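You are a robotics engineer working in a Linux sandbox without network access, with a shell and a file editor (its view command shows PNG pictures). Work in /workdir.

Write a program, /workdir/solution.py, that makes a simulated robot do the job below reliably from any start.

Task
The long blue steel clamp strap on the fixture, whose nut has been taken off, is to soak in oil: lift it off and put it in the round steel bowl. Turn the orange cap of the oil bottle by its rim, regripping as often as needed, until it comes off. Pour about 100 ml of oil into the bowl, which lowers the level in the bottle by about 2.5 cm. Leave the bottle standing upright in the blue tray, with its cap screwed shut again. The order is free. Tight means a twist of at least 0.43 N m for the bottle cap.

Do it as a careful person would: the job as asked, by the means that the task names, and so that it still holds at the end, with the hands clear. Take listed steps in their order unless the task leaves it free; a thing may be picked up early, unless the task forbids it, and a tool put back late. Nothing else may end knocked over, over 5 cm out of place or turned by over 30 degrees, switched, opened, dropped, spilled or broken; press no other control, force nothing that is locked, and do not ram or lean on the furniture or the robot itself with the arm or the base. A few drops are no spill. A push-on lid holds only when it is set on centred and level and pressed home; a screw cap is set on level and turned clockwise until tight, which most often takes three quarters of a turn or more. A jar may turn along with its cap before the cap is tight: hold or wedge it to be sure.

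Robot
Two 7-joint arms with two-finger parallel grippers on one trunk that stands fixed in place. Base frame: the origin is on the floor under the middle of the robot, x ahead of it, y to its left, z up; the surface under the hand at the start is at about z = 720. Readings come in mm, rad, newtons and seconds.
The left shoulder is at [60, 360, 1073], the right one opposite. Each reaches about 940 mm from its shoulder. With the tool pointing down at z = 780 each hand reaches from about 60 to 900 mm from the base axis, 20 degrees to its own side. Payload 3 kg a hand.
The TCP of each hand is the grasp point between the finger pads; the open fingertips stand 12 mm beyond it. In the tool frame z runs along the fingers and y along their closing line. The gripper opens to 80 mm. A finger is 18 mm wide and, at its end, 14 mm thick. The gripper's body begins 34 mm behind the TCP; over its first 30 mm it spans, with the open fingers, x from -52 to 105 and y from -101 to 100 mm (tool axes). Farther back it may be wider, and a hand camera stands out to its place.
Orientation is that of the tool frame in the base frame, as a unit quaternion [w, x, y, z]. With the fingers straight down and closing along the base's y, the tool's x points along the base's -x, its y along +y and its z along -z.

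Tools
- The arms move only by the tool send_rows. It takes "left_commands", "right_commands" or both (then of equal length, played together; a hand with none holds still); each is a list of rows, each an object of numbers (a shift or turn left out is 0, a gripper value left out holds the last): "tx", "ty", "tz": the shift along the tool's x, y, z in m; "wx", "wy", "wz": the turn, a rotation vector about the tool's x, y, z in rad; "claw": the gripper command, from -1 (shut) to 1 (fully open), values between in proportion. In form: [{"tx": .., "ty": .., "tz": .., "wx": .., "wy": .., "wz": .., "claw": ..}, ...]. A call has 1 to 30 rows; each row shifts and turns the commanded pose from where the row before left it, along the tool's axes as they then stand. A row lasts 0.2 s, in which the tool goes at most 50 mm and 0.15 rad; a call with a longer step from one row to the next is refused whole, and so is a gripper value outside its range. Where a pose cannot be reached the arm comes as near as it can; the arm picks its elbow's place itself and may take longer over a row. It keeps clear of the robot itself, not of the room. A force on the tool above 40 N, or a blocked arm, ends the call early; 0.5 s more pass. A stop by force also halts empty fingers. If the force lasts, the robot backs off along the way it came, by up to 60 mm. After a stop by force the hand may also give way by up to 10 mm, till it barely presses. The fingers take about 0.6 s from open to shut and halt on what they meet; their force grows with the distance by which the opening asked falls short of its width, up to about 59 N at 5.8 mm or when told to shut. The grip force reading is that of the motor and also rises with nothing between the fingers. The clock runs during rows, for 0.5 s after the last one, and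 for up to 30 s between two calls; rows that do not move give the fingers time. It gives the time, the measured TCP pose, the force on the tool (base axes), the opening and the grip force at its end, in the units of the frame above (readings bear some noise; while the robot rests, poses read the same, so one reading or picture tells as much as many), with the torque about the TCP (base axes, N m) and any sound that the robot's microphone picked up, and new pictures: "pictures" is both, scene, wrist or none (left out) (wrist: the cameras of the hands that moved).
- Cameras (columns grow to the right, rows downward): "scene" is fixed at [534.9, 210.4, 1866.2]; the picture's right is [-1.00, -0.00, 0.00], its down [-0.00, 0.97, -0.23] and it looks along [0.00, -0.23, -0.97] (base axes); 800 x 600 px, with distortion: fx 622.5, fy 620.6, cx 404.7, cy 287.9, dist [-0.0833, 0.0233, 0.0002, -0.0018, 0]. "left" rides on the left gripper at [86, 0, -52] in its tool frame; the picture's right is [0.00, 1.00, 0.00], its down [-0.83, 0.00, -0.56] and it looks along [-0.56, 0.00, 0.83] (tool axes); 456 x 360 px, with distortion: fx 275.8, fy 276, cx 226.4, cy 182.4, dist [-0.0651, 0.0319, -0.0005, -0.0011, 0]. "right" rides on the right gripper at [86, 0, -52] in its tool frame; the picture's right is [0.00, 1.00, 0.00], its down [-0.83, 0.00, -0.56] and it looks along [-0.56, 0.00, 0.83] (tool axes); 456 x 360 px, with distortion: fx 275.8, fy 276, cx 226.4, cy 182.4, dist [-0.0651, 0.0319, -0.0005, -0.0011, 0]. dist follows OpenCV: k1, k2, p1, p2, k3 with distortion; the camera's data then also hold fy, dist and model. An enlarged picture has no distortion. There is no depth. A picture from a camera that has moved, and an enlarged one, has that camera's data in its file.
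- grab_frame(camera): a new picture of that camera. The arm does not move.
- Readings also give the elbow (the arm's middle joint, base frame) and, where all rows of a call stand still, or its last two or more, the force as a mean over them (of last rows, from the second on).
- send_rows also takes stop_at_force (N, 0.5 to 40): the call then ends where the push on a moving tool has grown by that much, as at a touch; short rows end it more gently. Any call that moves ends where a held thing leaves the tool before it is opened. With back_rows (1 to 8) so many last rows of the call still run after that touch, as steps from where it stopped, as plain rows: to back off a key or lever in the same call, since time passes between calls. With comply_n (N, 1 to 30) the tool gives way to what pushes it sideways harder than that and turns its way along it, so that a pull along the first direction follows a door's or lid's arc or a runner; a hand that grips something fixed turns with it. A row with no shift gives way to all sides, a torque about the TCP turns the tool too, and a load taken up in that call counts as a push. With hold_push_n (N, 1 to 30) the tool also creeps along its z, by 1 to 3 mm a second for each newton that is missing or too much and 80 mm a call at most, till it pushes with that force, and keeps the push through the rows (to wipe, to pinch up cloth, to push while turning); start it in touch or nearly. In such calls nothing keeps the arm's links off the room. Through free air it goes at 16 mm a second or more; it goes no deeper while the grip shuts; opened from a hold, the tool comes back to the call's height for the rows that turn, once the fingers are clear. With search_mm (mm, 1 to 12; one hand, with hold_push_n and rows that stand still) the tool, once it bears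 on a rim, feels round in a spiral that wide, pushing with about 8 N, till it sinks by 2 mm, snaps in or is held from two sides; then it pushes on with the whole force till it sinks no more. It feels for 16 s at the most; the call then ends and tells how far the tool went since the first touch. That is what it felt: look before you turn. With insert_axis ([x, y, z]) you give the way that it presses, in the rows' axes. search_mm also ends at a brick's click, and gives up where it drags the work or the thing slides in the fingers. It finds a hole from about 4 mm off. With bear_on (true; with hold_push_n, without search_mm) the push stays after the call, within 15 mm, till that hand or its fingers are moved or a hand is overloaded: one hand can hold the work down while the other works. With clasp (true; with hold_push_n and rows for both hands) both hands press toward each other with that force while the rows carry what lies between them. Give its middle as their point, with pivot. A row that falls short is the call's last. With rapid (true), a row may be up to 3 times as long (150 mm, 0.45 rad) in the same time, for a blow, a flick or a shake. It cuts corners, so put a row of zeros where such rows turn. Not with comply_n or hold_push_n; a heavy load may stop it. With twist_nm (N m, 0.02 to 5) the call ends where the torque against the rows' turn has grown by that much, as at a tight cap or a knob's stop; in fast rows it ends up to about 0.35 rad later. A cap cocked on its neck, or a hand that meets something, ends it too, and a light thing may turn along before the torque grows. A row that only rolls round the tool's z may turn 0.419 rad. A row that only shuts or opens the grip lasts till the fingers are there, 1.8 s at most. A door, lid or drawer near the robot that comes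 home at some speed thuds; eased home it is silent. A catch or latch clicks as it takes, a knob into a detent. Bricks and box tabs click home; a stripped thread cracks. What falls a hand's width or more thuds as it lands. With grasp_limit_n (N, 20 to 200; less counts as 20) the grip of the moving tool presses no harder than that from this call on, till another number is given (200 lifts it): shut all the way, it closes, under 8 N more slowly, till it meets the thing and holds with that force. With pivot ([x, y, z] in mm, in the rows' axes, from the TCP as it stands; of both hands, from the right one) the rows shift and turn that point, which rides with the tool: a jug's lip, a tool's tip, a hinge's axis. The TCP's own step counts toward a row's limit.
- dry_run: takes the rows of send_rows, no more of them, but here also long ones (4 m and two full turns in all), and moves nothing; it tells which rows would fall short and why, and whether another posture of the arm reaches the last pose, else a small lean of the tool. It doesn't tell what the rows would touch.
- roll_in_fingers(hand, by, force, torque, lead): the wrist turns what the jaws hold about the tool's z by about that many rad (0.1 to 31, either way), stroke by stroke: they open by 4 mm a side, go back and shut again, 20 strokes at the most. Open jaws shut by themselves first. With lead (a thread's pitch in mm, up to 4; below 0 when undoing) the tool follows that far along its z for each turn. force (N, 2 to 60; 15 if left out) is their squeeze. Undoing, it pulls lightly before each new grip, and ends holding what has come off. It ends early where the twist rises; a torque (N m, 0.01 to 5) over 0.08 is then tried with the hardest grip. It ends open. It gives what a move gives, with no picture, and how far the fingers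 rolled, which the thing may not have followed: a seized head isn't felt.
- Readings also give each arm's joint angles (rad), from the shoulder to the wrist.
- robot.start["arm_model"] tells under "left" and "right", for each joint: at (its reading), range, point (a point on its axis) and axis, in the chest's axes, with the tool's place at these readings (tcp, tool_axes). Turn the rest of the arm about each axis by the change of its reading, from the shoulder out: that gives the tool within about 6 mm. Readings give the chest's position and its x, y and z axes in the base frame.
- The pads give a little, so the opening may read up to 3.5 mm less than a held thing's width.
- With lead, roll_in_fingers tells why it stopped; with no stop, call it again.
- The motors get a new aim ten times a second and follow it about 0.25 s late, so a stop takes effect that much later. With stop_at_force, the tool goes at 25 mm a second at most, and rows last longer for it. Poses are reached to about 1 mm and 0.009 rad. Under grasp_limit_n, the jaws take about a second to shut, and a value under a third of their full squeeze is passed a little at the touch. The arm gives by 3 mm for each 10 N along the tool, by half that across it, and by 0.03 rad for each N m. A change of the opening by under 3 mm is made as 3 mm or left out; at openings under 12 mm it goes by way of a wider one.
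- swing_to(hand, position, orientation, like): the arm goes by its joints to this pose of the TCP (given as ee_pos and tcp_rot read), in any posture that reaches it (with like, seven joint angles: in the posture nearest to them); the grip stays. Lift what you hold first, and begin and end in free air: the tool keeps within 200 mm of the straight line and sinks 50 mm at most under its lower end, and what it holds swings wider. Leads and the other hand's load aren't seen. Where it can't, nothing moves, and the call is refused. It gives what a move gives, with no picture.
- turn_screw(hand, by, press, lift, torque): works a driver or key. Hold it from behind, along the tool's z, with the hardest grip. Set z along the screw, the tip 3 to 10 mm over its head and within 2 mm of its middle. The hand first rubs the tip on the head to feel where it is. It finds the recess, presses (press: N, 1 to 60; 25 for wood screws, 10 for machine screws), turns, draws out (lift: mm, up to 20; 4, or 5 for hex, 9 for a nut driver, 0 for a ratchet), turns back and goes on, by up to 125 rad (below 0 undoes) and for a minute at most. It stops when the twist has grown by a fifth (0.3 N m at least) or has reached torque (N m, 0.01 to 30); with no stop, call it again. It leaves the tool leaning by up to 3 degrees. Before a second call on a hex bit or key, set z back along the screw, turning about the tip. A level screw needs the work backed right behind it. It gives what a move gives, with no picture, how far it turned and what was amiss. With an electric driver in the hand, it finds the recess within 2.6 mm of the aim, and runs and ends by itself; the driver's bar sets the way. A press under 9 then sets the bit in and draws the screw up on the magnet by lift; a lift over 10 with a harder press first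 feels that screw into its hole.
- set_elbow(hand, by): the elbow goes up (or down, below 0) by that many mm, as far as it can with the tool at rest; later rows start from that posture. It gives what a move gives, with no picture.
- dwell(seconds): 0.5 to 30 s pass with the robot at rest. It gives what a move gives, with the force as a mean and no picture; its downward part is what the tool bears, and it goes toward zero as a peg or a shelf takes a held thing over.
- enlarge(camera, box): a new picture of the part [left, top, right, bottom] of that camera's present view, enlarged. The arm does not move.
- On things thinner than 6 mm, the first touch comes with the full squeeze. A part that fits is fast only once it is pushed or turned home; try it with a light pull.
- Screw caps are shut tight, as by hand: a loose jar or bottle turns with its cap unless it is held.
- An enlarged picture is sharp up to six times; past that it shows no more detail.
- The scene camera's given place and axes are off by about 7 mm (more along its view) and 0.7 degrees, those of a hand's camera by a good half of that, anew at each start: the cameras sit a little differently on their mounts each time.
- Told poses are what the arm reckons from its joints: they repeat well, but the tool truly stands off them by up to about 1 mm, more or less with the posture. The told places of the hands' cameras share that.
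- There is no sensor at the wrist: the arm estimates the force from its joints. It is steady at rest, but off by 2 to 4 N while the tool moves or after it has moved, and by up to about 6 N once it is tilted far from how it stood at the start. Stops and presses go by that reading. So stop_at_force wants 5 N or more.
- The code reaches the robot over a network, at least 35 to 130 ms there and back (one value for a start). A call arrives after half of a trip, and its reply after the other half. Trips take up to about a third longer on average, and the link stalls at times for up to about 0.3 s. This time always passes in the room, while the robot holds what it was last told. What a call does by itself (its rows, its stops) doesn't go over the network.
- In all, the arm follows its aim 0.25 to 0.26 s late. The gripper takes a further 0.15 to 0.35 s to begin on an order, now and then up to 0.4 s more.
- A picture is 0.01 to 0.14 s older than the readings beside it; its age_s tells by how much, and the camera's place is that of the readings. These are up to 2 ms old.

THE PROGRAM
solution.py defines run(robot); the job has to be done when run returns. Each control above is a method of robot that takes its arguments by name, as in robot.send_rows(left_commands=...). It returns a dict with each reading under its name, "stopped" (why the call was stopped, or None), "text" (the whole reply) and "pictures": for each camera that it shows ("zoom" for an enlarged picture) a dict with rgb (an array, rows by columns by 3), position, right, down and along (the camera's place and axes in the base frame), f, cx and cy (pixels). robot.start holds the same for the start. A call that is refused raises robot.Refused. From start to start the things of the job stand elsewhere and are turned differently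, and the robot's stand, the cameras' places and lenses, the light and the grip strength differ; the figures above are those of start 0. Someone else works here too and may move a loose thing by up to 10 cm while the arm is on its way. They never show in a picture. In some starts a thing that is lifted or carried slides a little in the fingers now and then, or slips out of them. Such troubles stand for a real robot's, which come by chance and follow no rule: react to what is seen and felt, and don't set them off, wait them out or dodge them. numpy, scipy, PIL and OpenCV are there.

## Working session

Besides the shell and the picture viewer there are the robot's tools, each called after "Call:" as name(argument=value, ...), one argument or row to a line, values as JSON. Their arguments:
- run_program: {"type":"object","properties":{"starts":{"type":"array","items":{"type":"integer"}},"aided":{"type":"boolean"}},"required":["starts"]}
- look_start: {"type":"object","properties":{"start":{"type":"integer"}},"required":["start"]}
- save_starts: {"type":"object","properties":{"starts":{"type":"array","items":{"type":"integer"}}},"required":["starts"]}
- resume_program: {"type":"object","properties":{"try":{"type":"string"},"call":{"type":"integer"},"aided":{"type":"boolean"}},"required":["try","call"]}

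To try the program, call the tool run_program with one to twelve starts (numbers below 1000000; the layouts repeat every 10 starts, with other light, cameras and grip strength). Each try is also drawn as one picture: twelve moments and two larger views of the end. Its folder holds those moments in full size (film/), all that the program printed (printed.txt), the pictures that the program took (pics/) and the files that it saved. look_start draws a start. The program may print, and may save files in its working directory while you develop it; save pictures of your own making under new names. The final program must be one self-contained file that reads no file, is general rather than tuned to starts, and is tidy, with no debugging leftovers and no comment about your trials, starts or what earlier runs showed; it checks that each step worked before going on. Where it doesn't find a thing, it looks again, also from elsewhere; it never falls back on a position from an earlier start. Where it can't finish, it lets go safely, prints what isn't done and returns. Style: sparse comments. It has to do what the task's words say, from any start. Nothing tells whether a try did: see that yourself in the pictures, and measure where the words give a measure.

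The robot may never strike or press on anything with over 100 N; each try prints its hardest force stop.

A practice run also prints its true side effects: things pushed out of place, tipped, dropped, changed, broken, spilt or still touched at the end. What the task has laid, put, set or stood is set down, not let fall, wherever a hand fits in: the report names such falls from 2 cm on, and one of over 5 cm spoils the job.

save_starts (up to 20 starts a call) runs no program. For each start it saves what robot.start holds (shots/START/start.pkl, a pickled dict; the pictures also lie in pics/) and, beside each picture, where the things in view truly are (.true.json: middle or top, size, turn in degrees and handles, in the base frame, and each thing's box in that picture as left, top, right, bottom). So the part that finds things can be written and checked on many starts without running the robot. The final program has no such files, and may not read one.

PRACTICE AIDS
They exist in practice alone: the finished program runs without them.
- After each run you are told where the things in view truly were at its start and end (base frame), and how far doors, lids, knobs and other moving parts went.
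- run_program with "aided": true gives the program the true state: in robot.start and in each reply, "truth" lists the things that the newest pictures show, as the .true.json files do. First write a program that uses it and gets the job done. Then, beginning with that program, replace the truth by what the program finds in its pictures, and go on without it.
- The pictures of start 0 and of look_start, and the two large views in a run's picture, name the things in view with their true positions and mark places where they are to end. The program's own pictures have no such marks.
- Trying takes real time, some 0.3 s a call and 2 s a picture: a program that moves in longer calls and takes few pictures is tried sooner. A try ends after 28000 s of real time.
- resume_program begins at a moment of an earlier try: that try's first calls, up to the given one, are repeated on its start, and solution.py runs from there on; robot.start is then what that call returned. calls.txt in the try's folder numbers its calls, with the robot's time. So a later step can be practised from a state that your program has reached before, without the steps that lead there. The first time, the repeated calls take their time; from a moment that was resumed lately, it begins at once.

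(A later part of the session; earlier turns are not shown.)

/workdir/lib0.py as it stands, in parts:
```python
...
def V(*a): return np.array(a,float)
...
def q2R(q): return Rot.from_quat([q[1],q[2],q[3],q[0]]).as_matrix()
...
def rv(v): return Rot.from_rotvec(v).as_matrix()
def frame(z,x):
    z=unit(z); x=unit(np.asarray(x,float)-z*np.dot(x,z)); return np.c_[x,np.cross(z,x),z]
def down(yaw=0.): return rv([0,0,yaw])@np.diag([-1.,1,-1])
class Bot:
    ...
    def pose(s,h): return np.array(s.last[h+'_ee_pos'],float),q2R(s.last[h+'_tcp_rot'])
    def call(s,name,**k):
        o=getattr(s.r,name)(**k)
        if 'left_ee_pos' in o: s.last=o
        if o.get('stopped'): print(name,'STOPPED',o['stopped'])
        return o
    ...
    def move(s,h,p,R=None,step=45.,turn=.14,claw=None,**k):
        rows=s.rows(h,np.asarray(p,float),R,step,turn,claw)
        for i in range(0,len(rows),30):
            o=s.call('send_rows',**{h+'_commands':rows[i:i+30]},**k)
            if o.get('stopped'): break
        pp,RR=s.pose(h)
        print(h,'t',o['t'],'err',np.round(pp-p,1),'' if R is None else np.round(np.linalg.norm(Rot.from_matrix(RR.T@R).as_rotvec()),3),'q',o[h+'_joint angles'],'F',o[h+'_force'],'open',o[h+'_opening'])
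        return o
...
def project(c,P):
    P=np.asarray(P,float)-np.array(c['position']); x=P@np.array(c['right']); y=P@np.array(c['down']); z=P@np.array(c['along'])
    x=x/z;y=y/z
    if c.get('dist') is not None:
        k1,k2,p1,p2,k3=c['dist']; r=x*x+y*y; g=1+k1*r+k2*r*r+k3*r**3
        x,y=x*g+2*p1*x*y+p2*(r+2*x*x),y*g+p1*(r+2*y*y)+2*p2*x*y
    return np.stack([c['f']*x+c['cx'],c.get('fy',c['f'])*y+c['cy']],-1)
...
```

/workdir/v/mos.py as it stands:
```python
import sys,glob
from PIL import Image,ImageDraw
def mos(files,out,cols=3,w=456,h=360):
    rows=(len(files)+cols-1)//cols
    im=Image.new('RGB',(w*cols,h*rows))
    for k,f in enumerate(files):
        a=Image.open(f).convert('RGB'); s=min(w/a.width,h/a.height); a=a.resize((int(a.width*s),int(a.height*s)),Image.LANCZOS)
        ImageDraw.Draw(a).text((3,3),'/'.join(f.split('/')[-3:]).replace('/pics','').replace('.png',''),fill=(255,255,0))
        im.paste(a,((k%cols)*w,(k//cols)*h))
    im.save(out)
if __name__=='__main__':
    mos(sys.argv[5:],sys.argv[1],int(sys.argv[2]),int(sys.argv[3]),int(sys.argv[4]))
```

Call:
run_program(
  starts=[0],
  aided=true,
)

```text
start 0: the program ran to its end; ended at 48 s after 15 calls; force stops 0; side effects: way oil is still touched; way oil/cap is still touched; picture: runs/004_start0/film.png
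truly, at the start (base frame, mm): long stop strap middle [839.0, 120.0, 950.0], turned -79.0 degrees; rinse bowl middle [426.0, 147.0, 760.0], turned 173.0 degrees; way oil bottle middle [404.0, -33.0, 814.0], turned 90.0 degrees; nut tray top [340.0, -175.0, 724.0], turned -34.0 degrees; bottle cap middle [404.0, -33.0, 903.0], turned 90.0 degrees; spanner middle [503.0, -150.0, 725.0], turned -78.0 degrees; chip brush middle [643.0, -170.0, 728.0], turned -98.0 degrees; hardware tray middle [340.0, -175.0, 735.0], turned -34.0 degrees
truly, at the end (base frame, mm): long stop strap middle [839.0, 120.0, 950.0], turned -79.0 degrees; rinse bowl middle [426.0, 147.0, 760.0], turned 173.0 degrees; way oil bottle middle [405.0, -33.0, 814.0], turned 90.0 degrees; bottle cap middle [405.0, -33.0, 913.0], turned 130.0 degrees; spanner middle [503.0, -150.0, 725.0], turned -78.0 degrees; chip brush middle [643.0, -170.0, 728.0], turned -98.0 degrees; ball-nose milling tool middle [675.0, 154.0, 750.0], turned 8.0 degrees
ht_force: [1.2, -2.1, -1.7]
right_mean force: [1.07, -2.12, -1.84]
right_ft_torque: [-0.01, -0.16, 0.07]
right_opening: 73.1
right_grip_force: 58.7
right_joint angles: [-0.215, 0.731, 0.49, 2.431, 1.731, 1.246, -0.019]
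right_elbow: [327.0, -379.0, 1260.0]
right joints allow a turn about the tool's z of: [2.094, -3.665]
chest position: [0.1, -0.1, 1073.0]
chest axes: [[1.0, 0.0, 0.0], [0.0, 1.0, 0.0], [0.0, 0.0, 1.0]]
    {'name': 'way oil bottle', 'centre': [404.0, -33.0, 814.0], 'size': [74.0, 74.0, 188.0], 'yaw': 90.0, 'tilt': 0, 'foot_top_z': [720.0, 908.0]}
    {'name': 'bottle cap', 'centre': [404.0, -33.0, 903.0], 'size': [36.0, 36.0, 16.0], 'yaw': 90.0, 'tilt': 0, 'foot_top_z': [895.0, 911.0]}
left t 11.4 err [-0.2 -0.3 -1. ] 0.003 q [0.305, 0.051, 0.55, 2.271, -0.037, 0.829, 0.878] F [1.7, 1.7, 0.9] open 52.1
left t 12.6 err [0.4 0.5 0.1] 0.002 q [0.319, 0.161, 0.531, 2.309, -0.126, 0.698, 0.939] F [1.4, 2.0, 0.8] open 52.1
left t 13.9 err [ 0.6 -0.4  0.5] 0.008 q [0.33, 0.201, 0.517, 2.311, -0.161, 0.661, 0.974] F [-0.1, -0.5, 0.8] open 52.1
roll_in_fingers STOPPED it has come off its thread and is still held
t: 48.1
left_ee_pos: [405.0, -33.2, 917.7]
left_tcp_rot: [0.002, -0.342, 0.94, 0.003]
left_force: [2.0, 0.0, -1.4]
left_ft_torque: [0.08, 0.34, -0.15]
left_opening: 35.0
left_grip_force: 35.1
left_joint angles: [0.494, 0.166, 0.356, 2.306, -0.101, 0.684, 1.621]
left_elbow: [160.0, 274.1, 1372.0]
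right_ee_pos: [404.5, -37.4, 810.4]
right_tcp_rot: [-0.498, 0.499, 0.502, 0.502]
right_force: [1.3, -1.0, -1.4]
right_ft_torque: [-0.01, 0.01, 0.3]
right_opening: 73.1
right_grip_force: 59.0
right_joint angles: [-0.215, 0.731, 0.49, 2.429, 1.731, 1.248, -0.019]
right_elbow: [328.0, -379.1, 1258.9]
chest position: [0.1, -0.1, 1073.0]
chest axes: [[1.0, 0.0, 0.0], [0.0, 1.0, 0.0], [0.0, 0.0, 1.0]]
fingers rolled: -6.981
strokes: 3
stopped: it has come off its thread and is still held
    {'name': 'way oil bottle', 'centre': [405.0, -33.0, 814.0], 'size': [74.0, 74.0, 188.0], 'yaw': 90.0, 'tilt': 0, 'foot_top_z': [720.0, 908.0]}
    {'name': 'bottle cap', 'centre': [405.0, -33.0, 913.0], 'size': [36.0, 36.0, 16.0], 'yaw': 130.0, 'tilt': 0, 'foot_top_z': [905.0, 921.0]}
    {'name': 'way oil bottle', 'centre': [405.0, -33.0, 814.0], 'size': [74.0, 74.0, 188.0], 'yaw': 90.0, 'tilt': 0, 'foot_top_z': [720.0, 908.0]}
    {'name': 'bottle cap', 'centre': [405.0, -33.0, 913.0], 'size': [36.0, 36.0, 16.0], 'yaw': 130.0, 'tilt': 0, 'foot_top_z': [905.0, 921.0]}
```

```bash
cd /workdir; cat runs/004_start0/calls.txt | cut -c1-200; head -20 runs/004_start0/printed.txt | cut -c1-200; python3 v/mos.py v/a.png 3 520 390 $(ls runs/004_start0/pics/*.png | grep -v 000_ )
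```

```text
1 2.5 s swing_to
2 3.7 s send_rows
3 4.4 s send_rows
4 4.5 s grab_frame
5 7.2 s send_rows
6 8.9 s send_rows
7 8.9 s grab_frame
8 11.4 s send_rows
9 11.5 s grab_frame
10 12.6 s send_rows
11 13.9 s send_rows
12 13.9 s grab_frame
13 48.1 s roll_in_fingers
14 48.1 s grab_frame
15 48.1 s grab_frame
right swing t 2.5 err [-0.2 -0.2 -0.2] q [-0.469, 0.333, 0.316, 2.635, 1.381, 1.504, 0.208]
right t 3.7 err [0.  0.9 0.1] 0.0 q [-0.339, 0.677, 0.365, 2.491, 1.522, 1.347, 0.019] F [2.6, -0.5, -1.0] open 80.1
right t 4.4 err [ 0.1 -0.3 -0.3] 0.006 q [-0.288, 0.696, 0.421, 2.475, 1.616, 1.304, 0.007] F [2.7, -2.9, -1.9] open 80.1
right t 7.2 err [0.3 0.3 0.3] 0.008 q [-0.215, 0.731, 0.49, 2.431, 1.731, 1.246, -0.019] F [1.0, -2.1, -2.0] open 80.1
t: 8.9
left_ee_pos: [490.9, 274.3, 1157.8]
left_tcp_rot: [0.0, 0.001, 1.0, 0.0]
left_force: [1.8, -0.4, 0.9]
left_mean force: [1.96, -0.47, 0.7]
left_ft_torque: [0.09, 0.32, 0.02]
left_opening: 80.1
left_grip_force: 0.0
left_joint angles: [0.066, -0.382, 0.113, 2.244, 0.044, 1.278, 0.157]
left_elbow: [18.0, 353.0, 1396.9]
right_ee_pos: [404.0, -37.8, 810.3]
right_tcp_rot: [-0.497, 0.499, 0.501, 0.502]
right_force: [1.2, -2.1, -1.7]
right_mean force: [1.07, -2.12, -1.84]
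right_ft_torque: [-0.01, -0.16, 0.07]
right_opening: 73.1
```

View /workdir/v/a.png

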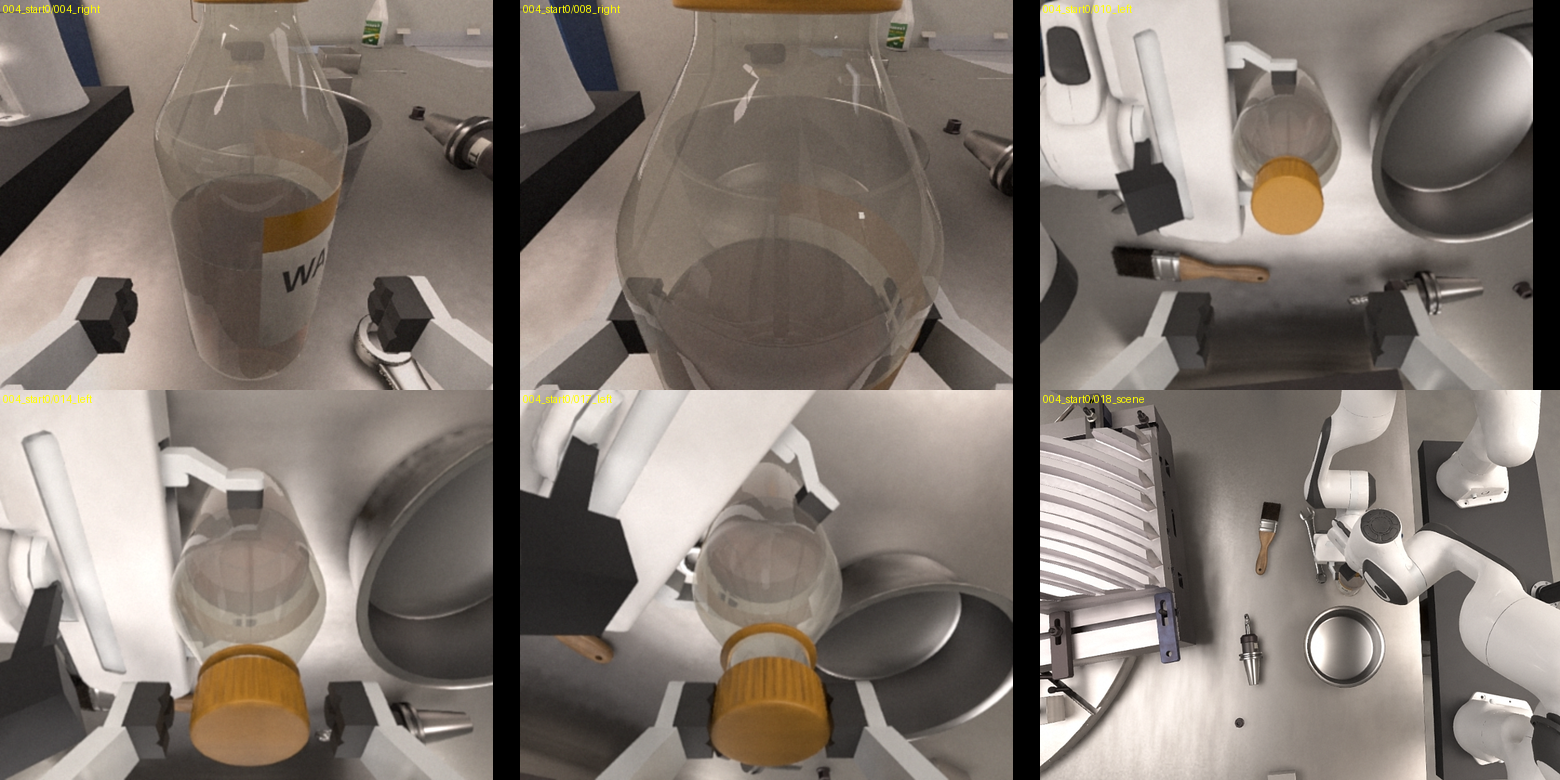

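```bash
cd /workdir; cat > e4.py <<'E'
def run(robot):
    b=Bot(robot)
    p,R=b.pose('left')
    b.move('left',p+V(0,0,60),R)
    b.move('left',V(430,400,1000),down(np.radians(-90))@rv([0,-.25,0]))
    R0=frame([0,1,0],[0,0,1])
    b.move('right',V(404,-38,920),R0)
    b.move('right',V(535,142,915),R0)
    robot.grab_frame(camera='right')
    for th in (68,72,76,80,84,88):
        b.move('right',V(535,142,915),R0@rv([0,0,-np.radians(th-10)]))
        o=b.move('right',V(535,142,915),R0@rv([0,0,-np.radians(th)]),turn=.02)
        print(th,np.degrees(np.arccos(b.pose('right')[1][2,0])),o['right_force'],o['right_ft_torque'],[k for k in o if 'sound' in k])
        robot.grab_frame(camera='left')
        for i in range(3):
            o=b.call('dwell',seconds=3.); print('   ',o['right_force'],o.get('right_mean force'),o['right_ft_torque'],[(k,o[k]) for k in o if 'sound' in k])
        if th in (76,84):
            robot.grab_frame(camera='left')
            robot.grab_frame(camera='right')
        b.move('right',V(535,142,915),R0)
        o=b.call('dwell',seconds=2.); print('  up ',o['right_force'],o.get('right_mean force'),o['right_ft_torque'])
        o=robot.grab_frame(camera='right')
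    print(o['truth'])
E
cat lib0.py kin.py e4.py > solution.py
```

```text
(no output)
```

Call:
resume_program(
  try="004_start0",
  call=13,
  aided=true,
)

```text
start 0: the program ran to its end; ended at 181 s after 63 calls; force stops 0; side effects: way oil is still touched; way oil/cap is still touched; picture: runs/005_start0/film.png
truly, at the start (base frame, mm): long stop strap middle [839.0, 120.0, 950.0], turned -79.0 degrees; rinse bowl middle [426.0, 147.0, 760.0], turned 173.0 degrees; way oil bottle middle [404.0, -33.0, 814.0], turned 90.0 degrees; nut tray top [340.0, -175.0, 724.0], turned -34.0 degrees; bottle cap middle [404.0, -33.0, 903.0], turned 90.0 degrees; spanner middle [503.0, -150.0, 725.0], turned -78.0 degrees; chip brush middle [643.0, -170.0, 728.0], turned -98.0 degrees; hardware tray middle [340.0, -175.0, 735.0], turned -34.0 degrees
truly, at the end (base frame, mm): long stop strap middle [839.0, 120.0, 950.0], turned -79.0 degrees; rinse bowl middle [426.0, 147.0, 760.0], turned 173.0 degrees; way oil bottle middle [535.0, 145.0, 916.0], turned 93.0 degrees; nut tray top [340.0, -175.0, 724.0], turned -34.0 degrees; bottle cap middle [428.0, 400.0, 995.0], turned 0.0 degrees; ball-nose milling tool middle [675.0, 154.0, 750.0], turned 8.0 degrees; front left clamp stud middle [845.0, 88.0, 948.0], turned -79.0 degrees; aluminium test block middle [580.0, 520.0, 740.0], turned -85.0 degrees; front left flange nut middle [700.0, 350.0, 729.0], turned -90.0 degrees; spanner middle [503.0, -150.0, 725.0], turned -78.0 degrees; chip brush middle [643.0, -170.0, 728.0], turned -98.0 degrees; hardware tray middle [340.0, -175.0, 735.0], turned -34.0 degrees
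.1, -2.3] [3.55, -3.33, -2.26] [-0.16, -0.01, 0.6]
right t 162.0 err [0.1 0.2 0.2] 0.007 q [0.108, 0.733, 0.546, 1.925, 1.892, 1.023, -0.984] F [1.8, -2.1, -4.4] open 72.8
right t 164.6 err [0.8 0.7 1. ] 0.007 q [0.12, 0.724, 0.534, 1.927, 1.906, 1.023, -1.169] F [3.7, 0.2, -3.7] open 72.8
88 88.29862528799094 [3.7, 0.2, -3.7] [-0.11, 0.17, 0.43] []
    [3.3, 0.3, -3.4] [3.36, 0.37, -3.55] [-0.1, 0.17, 0.38] []
    [3.5, 0.4, -3.4] [3.37, 0.35, -3.35] [-0.09, 0.18, 0.41] []
    [3.3, 0.5, -3.2] [3.34, 0.38, -3.23] [-0.11, 0.17, 0.39] []
right t 178.0 err [-0.2 -0.7  0.1] 0.002 q [0.037, 0.764, 0.628, 1.925, 1.857, 0.977, 0.353] F [1.7, -0.1, -3.2] open 72.8
  up  [2.3, -0.3, -2.3] [2.22, -0.08, -2.6] [-0.06, 0.04, 0.26]
[{'name': 'long stop strap', 'centre': [839.0, 120.0, 950.0], 'size': [157.0, 38.0, 20.0], 'yaw': -79.0, 'tilt': 0, 'foot_top_z': [940.0, 960.0]}, {'name': 'rinse bowl', 'centre': [426.0, 147.0, 760.0], 'size': [212.0, 207.0, 81.0], 'yaw': 173.0, 'tilt': 0, 'foot_top_z': [720.0, 801.0]}, {'name': 'way oil bottle', 'centre': [535.0, 145.0, 916.0], 'size': [74.0, 74.0, 188.0], 'yaw': 93.0, 'tilt': 1, 'foot_top_z': [822.0, 1011.0]}, {'name': 'nut tray', 'top': [340.0, -175.0, 724.0], 'size': [154.0, 104.0], 'yaw': -34.0}, {'name': 'bottle cap', 'centre': [428.0, 400.0, 995.0], 'size': [36.0, 36.0, 16.0], 'yaw': 0.0, 'tilt': 14, 'foot_top_z': [983.0, 1007.0]}, {'name': 'ball-nose milling tool', 'centre': [675.0, 154.0, 750.0], 'size': [63.0, 63.0, 192.0], 'yaw': 8.0, 'tilt': 90, 'foot_top_z': [712.0, 789.0]}, {'name': 'front left clamp stud', 'centre': [845.0, 88.0, 948.0], 'size': [22.0, 26.0, 66.0], 'yaw': -79.0, 'tilt': 0, 'foot_top_z': [915.0, 981.0]}, {'name': 'aluminium test block', 'centre': [580.0, 520.0, 740.0], 'size': [100.0, 70.0, 40.0], 'yaw': -85.0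, 'tilt': 0, 'foot_top_z': [720.0, 760.0]}, {'name': 'front left flange nut', 'centre': [700.0, 350.0, 729.0], 'size': [23.0, 26.0, 18.0], 'yaw': -90.0, 'tilt': 0, 'foot_top_z': [720.0, 738.0]}, {'name': 'spanner', 'centre': [503.0, -150.0, 725.0], 'size': [235.0, 44.0, 12.0], 'yaw': -78.0, 'tilt': 1, 'foot_top_z': [718.0, 733.0], 'handles': [[503.0, -151.0, 725.0]]}, {'name': 'chip brush', 'centre': [643.0, -170.0, 728.0], 'size': [220.0, 51.0, 17.0], 'yaw': -98.0, 'tilt': 0, 'foot_top_z': [720.0, 737.0], 'handles': [[652.0, -106.0, 728.0]]}, {'name': 'hardware tray', 'centre': [340.0, -175.0, 735.0], 'size': [160.0, 110.0, 30.0], 'yaw': -34.0, 'tilt': 0, 'foot_top_z': [720.0, 750.0]}]
```

```bash
cd /workdir; grep -v '^right t\|^\[{' runs/005_start0/printed.txt | cut -c1-200;  python3 v/mos.py v/a.png 5 380 300 $(ls runs/005_start0/pics/*.png | awk -F/ '$4>"016"')
```

```text
left t 49.5 err [-0.1  0.  -0.2] 0.0 q [0.485, 0.051, 0.37, 2.269, -0.033, 0.829, 1.574] F [0.6, -0.1, -0.6] open 34.6
left t 53.4 err [-1.8  0.5 -0.5] 0.008 q [0.483, -0.538, -0.702, 2.702, -0.113, 0.909, -1.63] F [3.2, -0.9, 0.5] open 34.6
68 67.90395181175047 [2.8, -0.8, -4.4] [0.02, 0.05, 0.45] []
    [2.5, -0.2, -4.3] [2.38, -0.49, -4.34] [0.12, 0.11, 0.39] []
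    [2.2, -0.4, -4.3] [2.29, -0.36, -4.34] [0.13, 0.1, 0.36] []
    [2.4, -0.3, -4.2] [2.32, -0.36, -4.35] [0.12, 0.11, 0.38] []
  up  [3.3, 0.2, -4.8] [3.07, 0.38, -4.83] [0.19, -0.06, 0.45]
72 72.51431258868205 [1.5, -1.9, -4.6] [0.03, 0.23, 0.24] []
    [1.8, -2.2, -4.7] [1.64, -2.2, -4.79] [0.05, 0.23, 0.26] []
    [1.8, -2.2, -4.6] [1.64, -2.19, -4.79] [0.03, 0.23, 0.27] []
    [1.7, -2.2, -4.8] [1.64, -2.21, -4.78] [0.05, 0.24, 0.25] []
  up  [0.8, 0.4, -4.8] [0.86, 0.29, -4.76] [0.25, 0.03, 0.23]
76 76.11209539609224 [0.5, -1.2, -3.6] [0.04, 0.14, 0.07] []
    [0.8, -1.3, -3.8] [0.74, -1.25, -3.65] [0.06, 0.14, 0.1] []
    [0.8, -1.1, -3.5] [0.73, -1.24, -3.65] [0.03, 0.13, 0.09] []
    [0.6, -1.2, -3.7] [0.73, -1.25, -3.65] [0.05, 0.13, 0.07] []
  up  [3.8, -2.0, -4.8] [4.12, -2.04, -4.98] [0.12, 0.06, 0.44]
80 80.10267858092396 [2.8, -0.7, -5.6] [0.04, 0.07, 0.43] []
    [2.9, -0.7, -5.5] [2.8, -0.78, -5.39] [0.03, 0.07, 0.44] []
    [2.9, -0.9, -5.3] [2.84, -0.79, -5.39] [0.02, 0.07, 0.44] []
    [2.6, -0.9, -5.5] [2.82, -0.78, -5.42] [0.04, 0.06, 0.41] []
  up  [1.9, 0.0, -5.4] [1.9, 0.03, -5.62] [0.16, -0.06, 0.43]
84 83.9999945953327 [2.0, -1.9, -5.1] [0.12, 0.17, 0.36] []
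    [1.9, -2.0, -5.0] [2.04, -1.85, -5.11] [0.12, 0.16, 0.36] []
    [2.0, -1.8, -4.8] [2.04, -1.86, -5.04] [0.11, 0.17, 0.36] []
    [2.1, -1.8, -5.1] [2.06, -1.9, -5.01] [0.14, 0.16, 0.38] []
  up  [3.5, -3.1, -2.3] [3.55, -3.33, -2.26] [-0.16, -0.01, 0.6]
88 88.29862528799094 [3.7, 0.2, -3.7] [-0.11, 0.17, 0.43] []
    [3.3, 0.3, -3.4] [3.36, 0.37, -3.55] [-0.1, 0.17, 0.38] []
    [3.5, 0.4, -3.4] [3.37, 0.35, -3.35] [-0.09, 0.18, 0.41] []
    [3.3, 0.5, -3.2] [3.34, 0.38, -3.23] [-0.11, 0.17, 0.39] []
  up  [2.3, -0.3, -2.3] [2.22, -0.08, -2.6] [-0.06, 0.04, 0.26]
```

View /workdir/v/a.png

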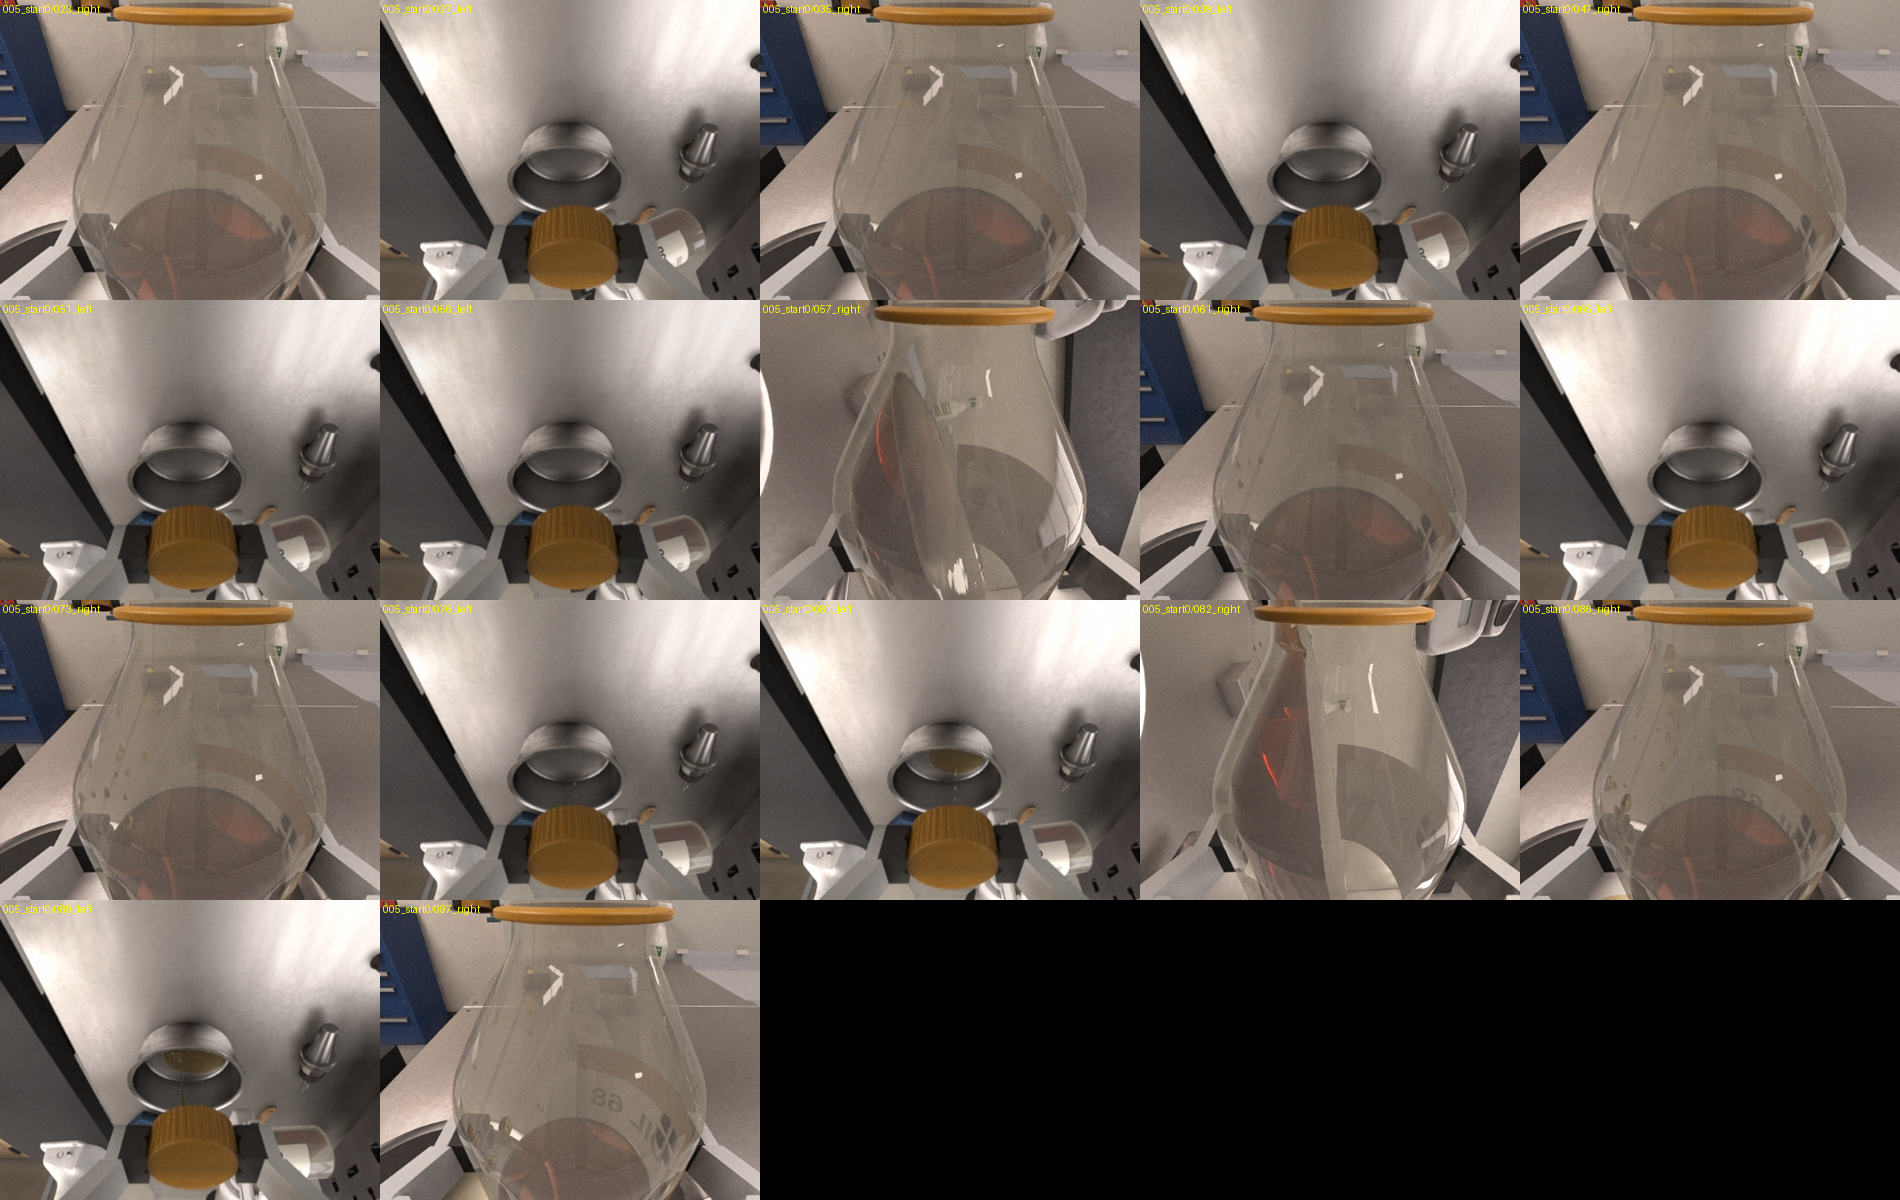

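```bash
cd /workdir; cat > v/ut.py <<'E'
import json,numpy as np,cv2,sys
sys.path.insert(0,'/workdir')
def load(f):
    c=json.load(open(f+'.json')); c['rgb']=cv2.imread(f+'.png')[...,::-1].copy()
    for k in('position','right','down','along'): c[k]=np.array(c[k],float)
    return c
def save(f,im): cv2.imwrite(f,np.ascontiguousarray(im[...,::-1]))
E
python3 - <<'E'
import sys; sys.path.insert(0,'v')
from ut import *; from lib0 import *
out=[]
S=4
c=load('runs/002_start0/pics/013_right')
a=np.arange(-50*S,50*S)/S; z=np.arange(925*S,705*S,-1)/S
A,Z=np.meshgrid(a,z)
for f in ('013_right','014_zoom'):
    c=load('runs/002_start0/pics/'+f)
    P=np.stack([404+A,-33+0*A,Z],-1)
    uv=project(c,P).astype(np.float32)
    im=cv2.remap(c['rgb'],uv[...,0],uv[...,1],cv2.INTER_CUBIC)
    for t in range(-40,50,20):
        cv2.line(im,((t+50)*S,0),((t+50)*S,15),(255,0,0),1)
    for t in range(710,925,10):
        cv2.line(im,(0,(925-t)*S),(30,(925-t)*S),(0,160,255),1); cv2.putText(im,str(t),(2,(925-t)*S-2),0,.4,(255,255,0))
    out.append(im)
c=load('runs/002_start0/pics/025_left')
for zz in (801,727):
    pass
o=[]
for zz in (801,727):
    S=2
    X,Y=np.meshgrid(np.arange(-110*S,110*S)/S,np.arange(-110*S,110*S)/S)
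    c=load('runs/004_start0/pics/018_scene')
    uv=project(c,np.stack([426+X,147+Y,zz+0*X],-1)).astype(np.float32)
    im=cv2.remap(c['rgb'],uv[...,0],uv[...,1],cv2.INTER_CUBIC)
    for t in range(-100,110,20): cv2.line(im,((t+110)*S,210),((t+110)*S,230),(255,0,0),1)
    o.append(im)
out.append(np.vstack(o))
save('v/a.png',np.hstack(out))
E
```

```text
(no output)
```

View /workdir/v/a.png

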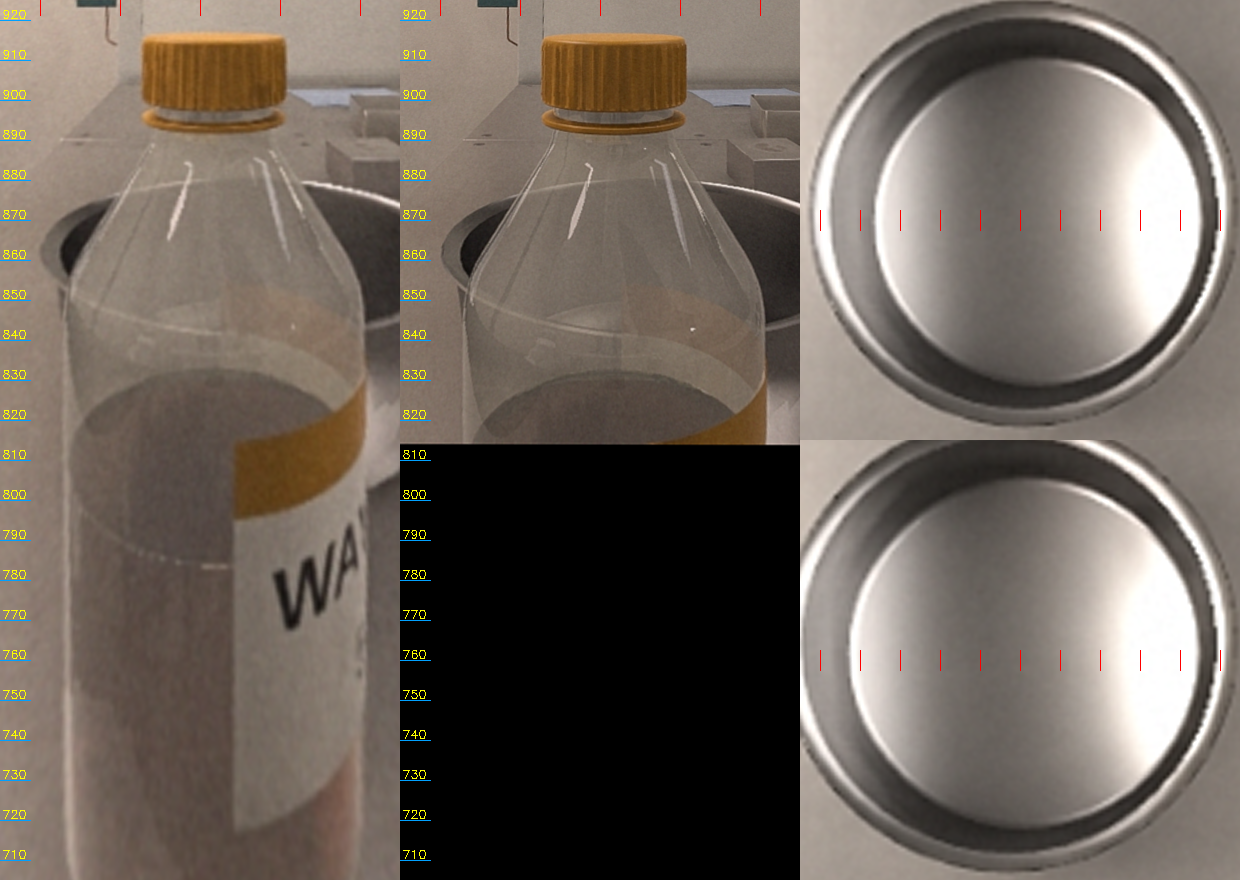

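```bash
cd /workdir
python3 - <<'E'
import sys; sys.path.insert(0,'v')
from ut import *; from lib0 import *
out=[]
for f in ['runs/004_start0/pics/008_right']+['runs/005_start0/pics/%03d_right'%i for i in (23,73,86,97)]:
    c=load(f)
    Rc=np.c_[c['right'],c['down'],c['along']]
    M=np.c_[[0,1,0],[-.828,0,-.561],[-.561,0,.828]]
    R=Rc@M.T; p=c['position']-R@V(86,0,-52)
    ax=p+R@V(0,0,5)+V(3,0,0)
    h=np.arange(40,-60,-.25); a=np.radians(np.arange(-100,100,.75))
    A,H=np.meshgrid(a,h)
    P=np.stack([ax[0]+35.7*np.sin(A),ax[1]+35.7*np.cos(A),ax[2]+H],-1)
    uv=project(c,P).astype(np.float32)
    im=cv2.remap(c['rgb'],uv[...,0],uv[...,1],cv2.INTER_CUBIC)
    l=np.log(cv2.GaussianBlur(im.astype(np.float32),(0,0),1.5)+5)
    rg=np.clip((l[...,0]-l[...,1])*900,0,255).astype(np.uint8)
    for t in range(-50,40,10):
        cv2.line(im,(0,(40-t)*4),(10,(40-t)*4),(0,160,255),1); cv2.putText(im,str(t),(2,(40-t)*4-2),0,.4,(255,255,0))
    out.append(np.vstack([im,np.dstack([rg]*3)]))
save('v/a.png',np.hstack(out))
E
```

```text
(no output)
```

View /workdir/v/a.png

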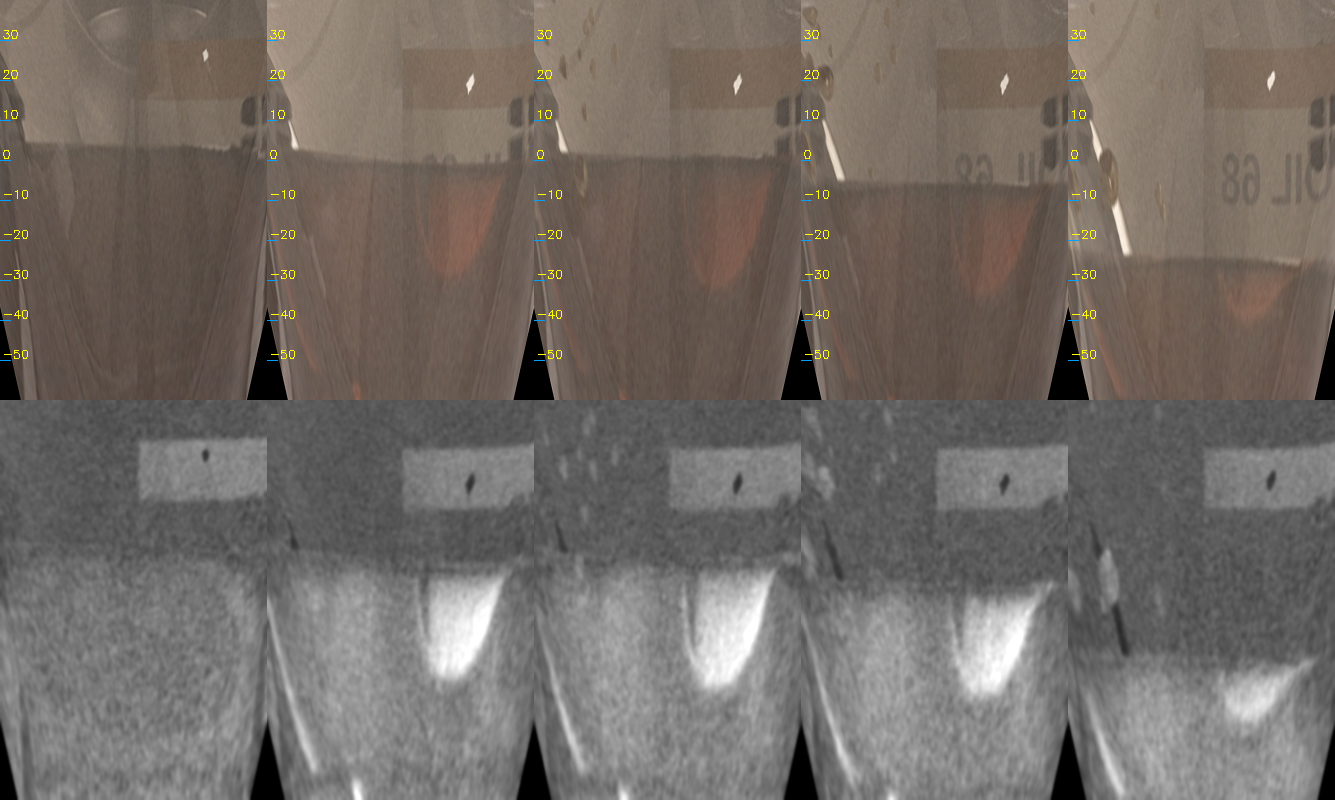

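```bash
cd /workdir
python3 - <<'E'
import pickle,numpy as np
from lib0 import *
np.set_printoptions(precision=3,suppress=True,linewidth=160)
for i in range(0,20):
    st=pickle.load(open(f'shots/{i}/start.pkl','rb'))
    s=''
    for h in('left','right'):
        c=st['pictures'][h]; R=q2R(st[h+'_tcp_rot'])
        s+=f" {np.round(R.T@(c['position']-st[h+'_ee_pos']),1)} {R.T@c['along']} f{c['f']} {c['rgb'].shape[:2]} k{c['dist'][0]}"
    print(i,s)
E
```

```text
0  [ 86.3   0.2 -50.9] [-0.562  0.001  0.827] f275.8 (360, 456) k-0.0651 [ 85.6  -0.3 -51.3] [-0.561  0.001  0.828] f275.8 (360, 456) k-0.0651
1  [ 86.4  -0.2 -51.3] [-0.563 -0.001  0.827] f275.8 (360, 456) k-0.0651 [ 85.7  -0.4 -51.6] [-0.562 -0.001  0.827] f275.8 (360, 456) k-0.0651
2  [ 86.8  -0.3 -50.9] [-0.564  0.001  0.826] f275.8 (360, 456) k-0.0651 [ 87.7   0.1 -51.4] [-0.563  0.001  0.826] f275.8 (360, 456) k-0.0651
3  [ 86.4  -0.1 -51. ] [-0.561 -0.     0.828] f275.8 (360, 456) k-0.0651 [ 86.6  -0.7 -51.6] [-0.562 -0.001  0.827] f275.8 (360, 456) k-0.0651
4  [ 86.4  -0.3 -50.9] [-0.563 -0.001  0.827] f275.8 (360, 456) k-0.0651 [ 87.5  -0.2 -51.4] [-0.564 -0.001  0.826] f275.8 (360, 456) k-0.0651
5  [ 86.3   0.3 -50.8] [-0.562 -0.     0.827] f275.8 (360, 456) k-0.0651 [ 85.7   0.6 -51.6] [-0.562  0.     0.827] f275.8 (360, 456) k-0.0651
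6  [ 86.2  -0.2 -51.2] [-0.561  0.001  0.828] f275.8 (360, 456) k-0.0651 [ 85.5  -0.7 -51.2] [-0.562  0.     0.827] f275.8 (360, 456) k-0.0651
7  [ 86.8   0.1 -50.8] [-0.562 -0.001  0.827] f275.8 (360, 456) k-0.0651 [ 86.9   1.1 -51.4] [-0.561 -0.002  0.828] f275.8 (360, 456) k-0.0651
8  [ 86.   -0.3 -50.9] [-0.562 -0.001  0.827] f275.8 (360, 456) k-0.0651 [ 87.6  -0.4 -51.7] [-0.563 -0.     0.827] f275.8 (360, 456) k-0.0651
9  [ 86.2  -0.3 -50.7] [-0.562 -0.001  0.827] f275.8 (360, 456) k-0.0651 [ 85.7  -0.8 -51.4] [-0.563 -0.001  0.827] f275.8 (360, 456) k-0.0651
10  [ 86.4   0.4 -50.9] [-0.562  0.001  0.828] f275.8 (360, 456) k-0.0651 [ 85.9   0.8 -51.6] [-0.561  0.001  0.828] f275.8 (360, 456) k-0.0651
11  [ 86.8   0.  -51.2] [-0.563 -0.001  0.827] f275.8 (360, 456) k-0.0651 [ 87.3   0.1 -51.3] [-0.563 -0.001  0.827] f275.8 (360, 456) k-0.0651
12  [ 86.4  -0.3 -51. ] [-0.562 -0.     0.827] f275.8 (360, 456) k-0.0651 [ 87.   -1.1 -51.5] [-0.562 -0.     0.827] f275.8 (360, 456) k-0.0651
13  [ 86.6   0.3 -51. ] [-0.564  0.001  0.826] f275.8 (360, 456) k-0.0651 [ 86.7   0.8 -51.6] [-0.563  0.002  0.827] f275.8 (360, 456) k-0.0651
14  [ 86.4   0.4 -50.9] [-0.564  0.     0.826] f275.8 (360, 456) k-0.0651 [ 86.2   1.1 -51.2] [-0.563  0.     0.827] f275.8 (360, 456) k-0.0651
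15  [ 85.8   0.  -50.9] [-0.562 -0.     0.827] f275.8 (360, 456) k-0.0651 [ 85.6  -0.8 -51.5] [-0.563  0.     0.827] f275.8 (360, 456) k-0.0651
16  [ 86.1   0.1 -51.1] [-0.563 -0.001  0.827] f275.8 (360, 456) k-0.0651 [ 85.6  -0.9 -51.6] [-0.562 -0.     0.827] f275.8 (360, 456) k-0.0651
17  [ 86.2  -0.1 -51.2] [-0.563  0.001  0.826] f275.8 (360, 456) k-0.0651 [ 85.9  -0.7 -51.7] [-0.562  0.001  0.827] f275.8 (360, 456) k-0.0651
18  [ 86.4   0.  -51.1] [-0.562 -0.001  0.827] f275.8 (360, 456) k-0.0651 [ 86.7   0.5 -51.4] [-0.562 -0.     0.827] f275.8 (360, 456) k-0.0651
19  [ 86.4   0.1 -51.4] [-0.563  0.     0.826] f275.8 (360, 456) k-0.0651 [ 85.7   0.7 -51.6] [-0.564  0.001  0.826] f275.8 (360, 456) k-0.0651
```

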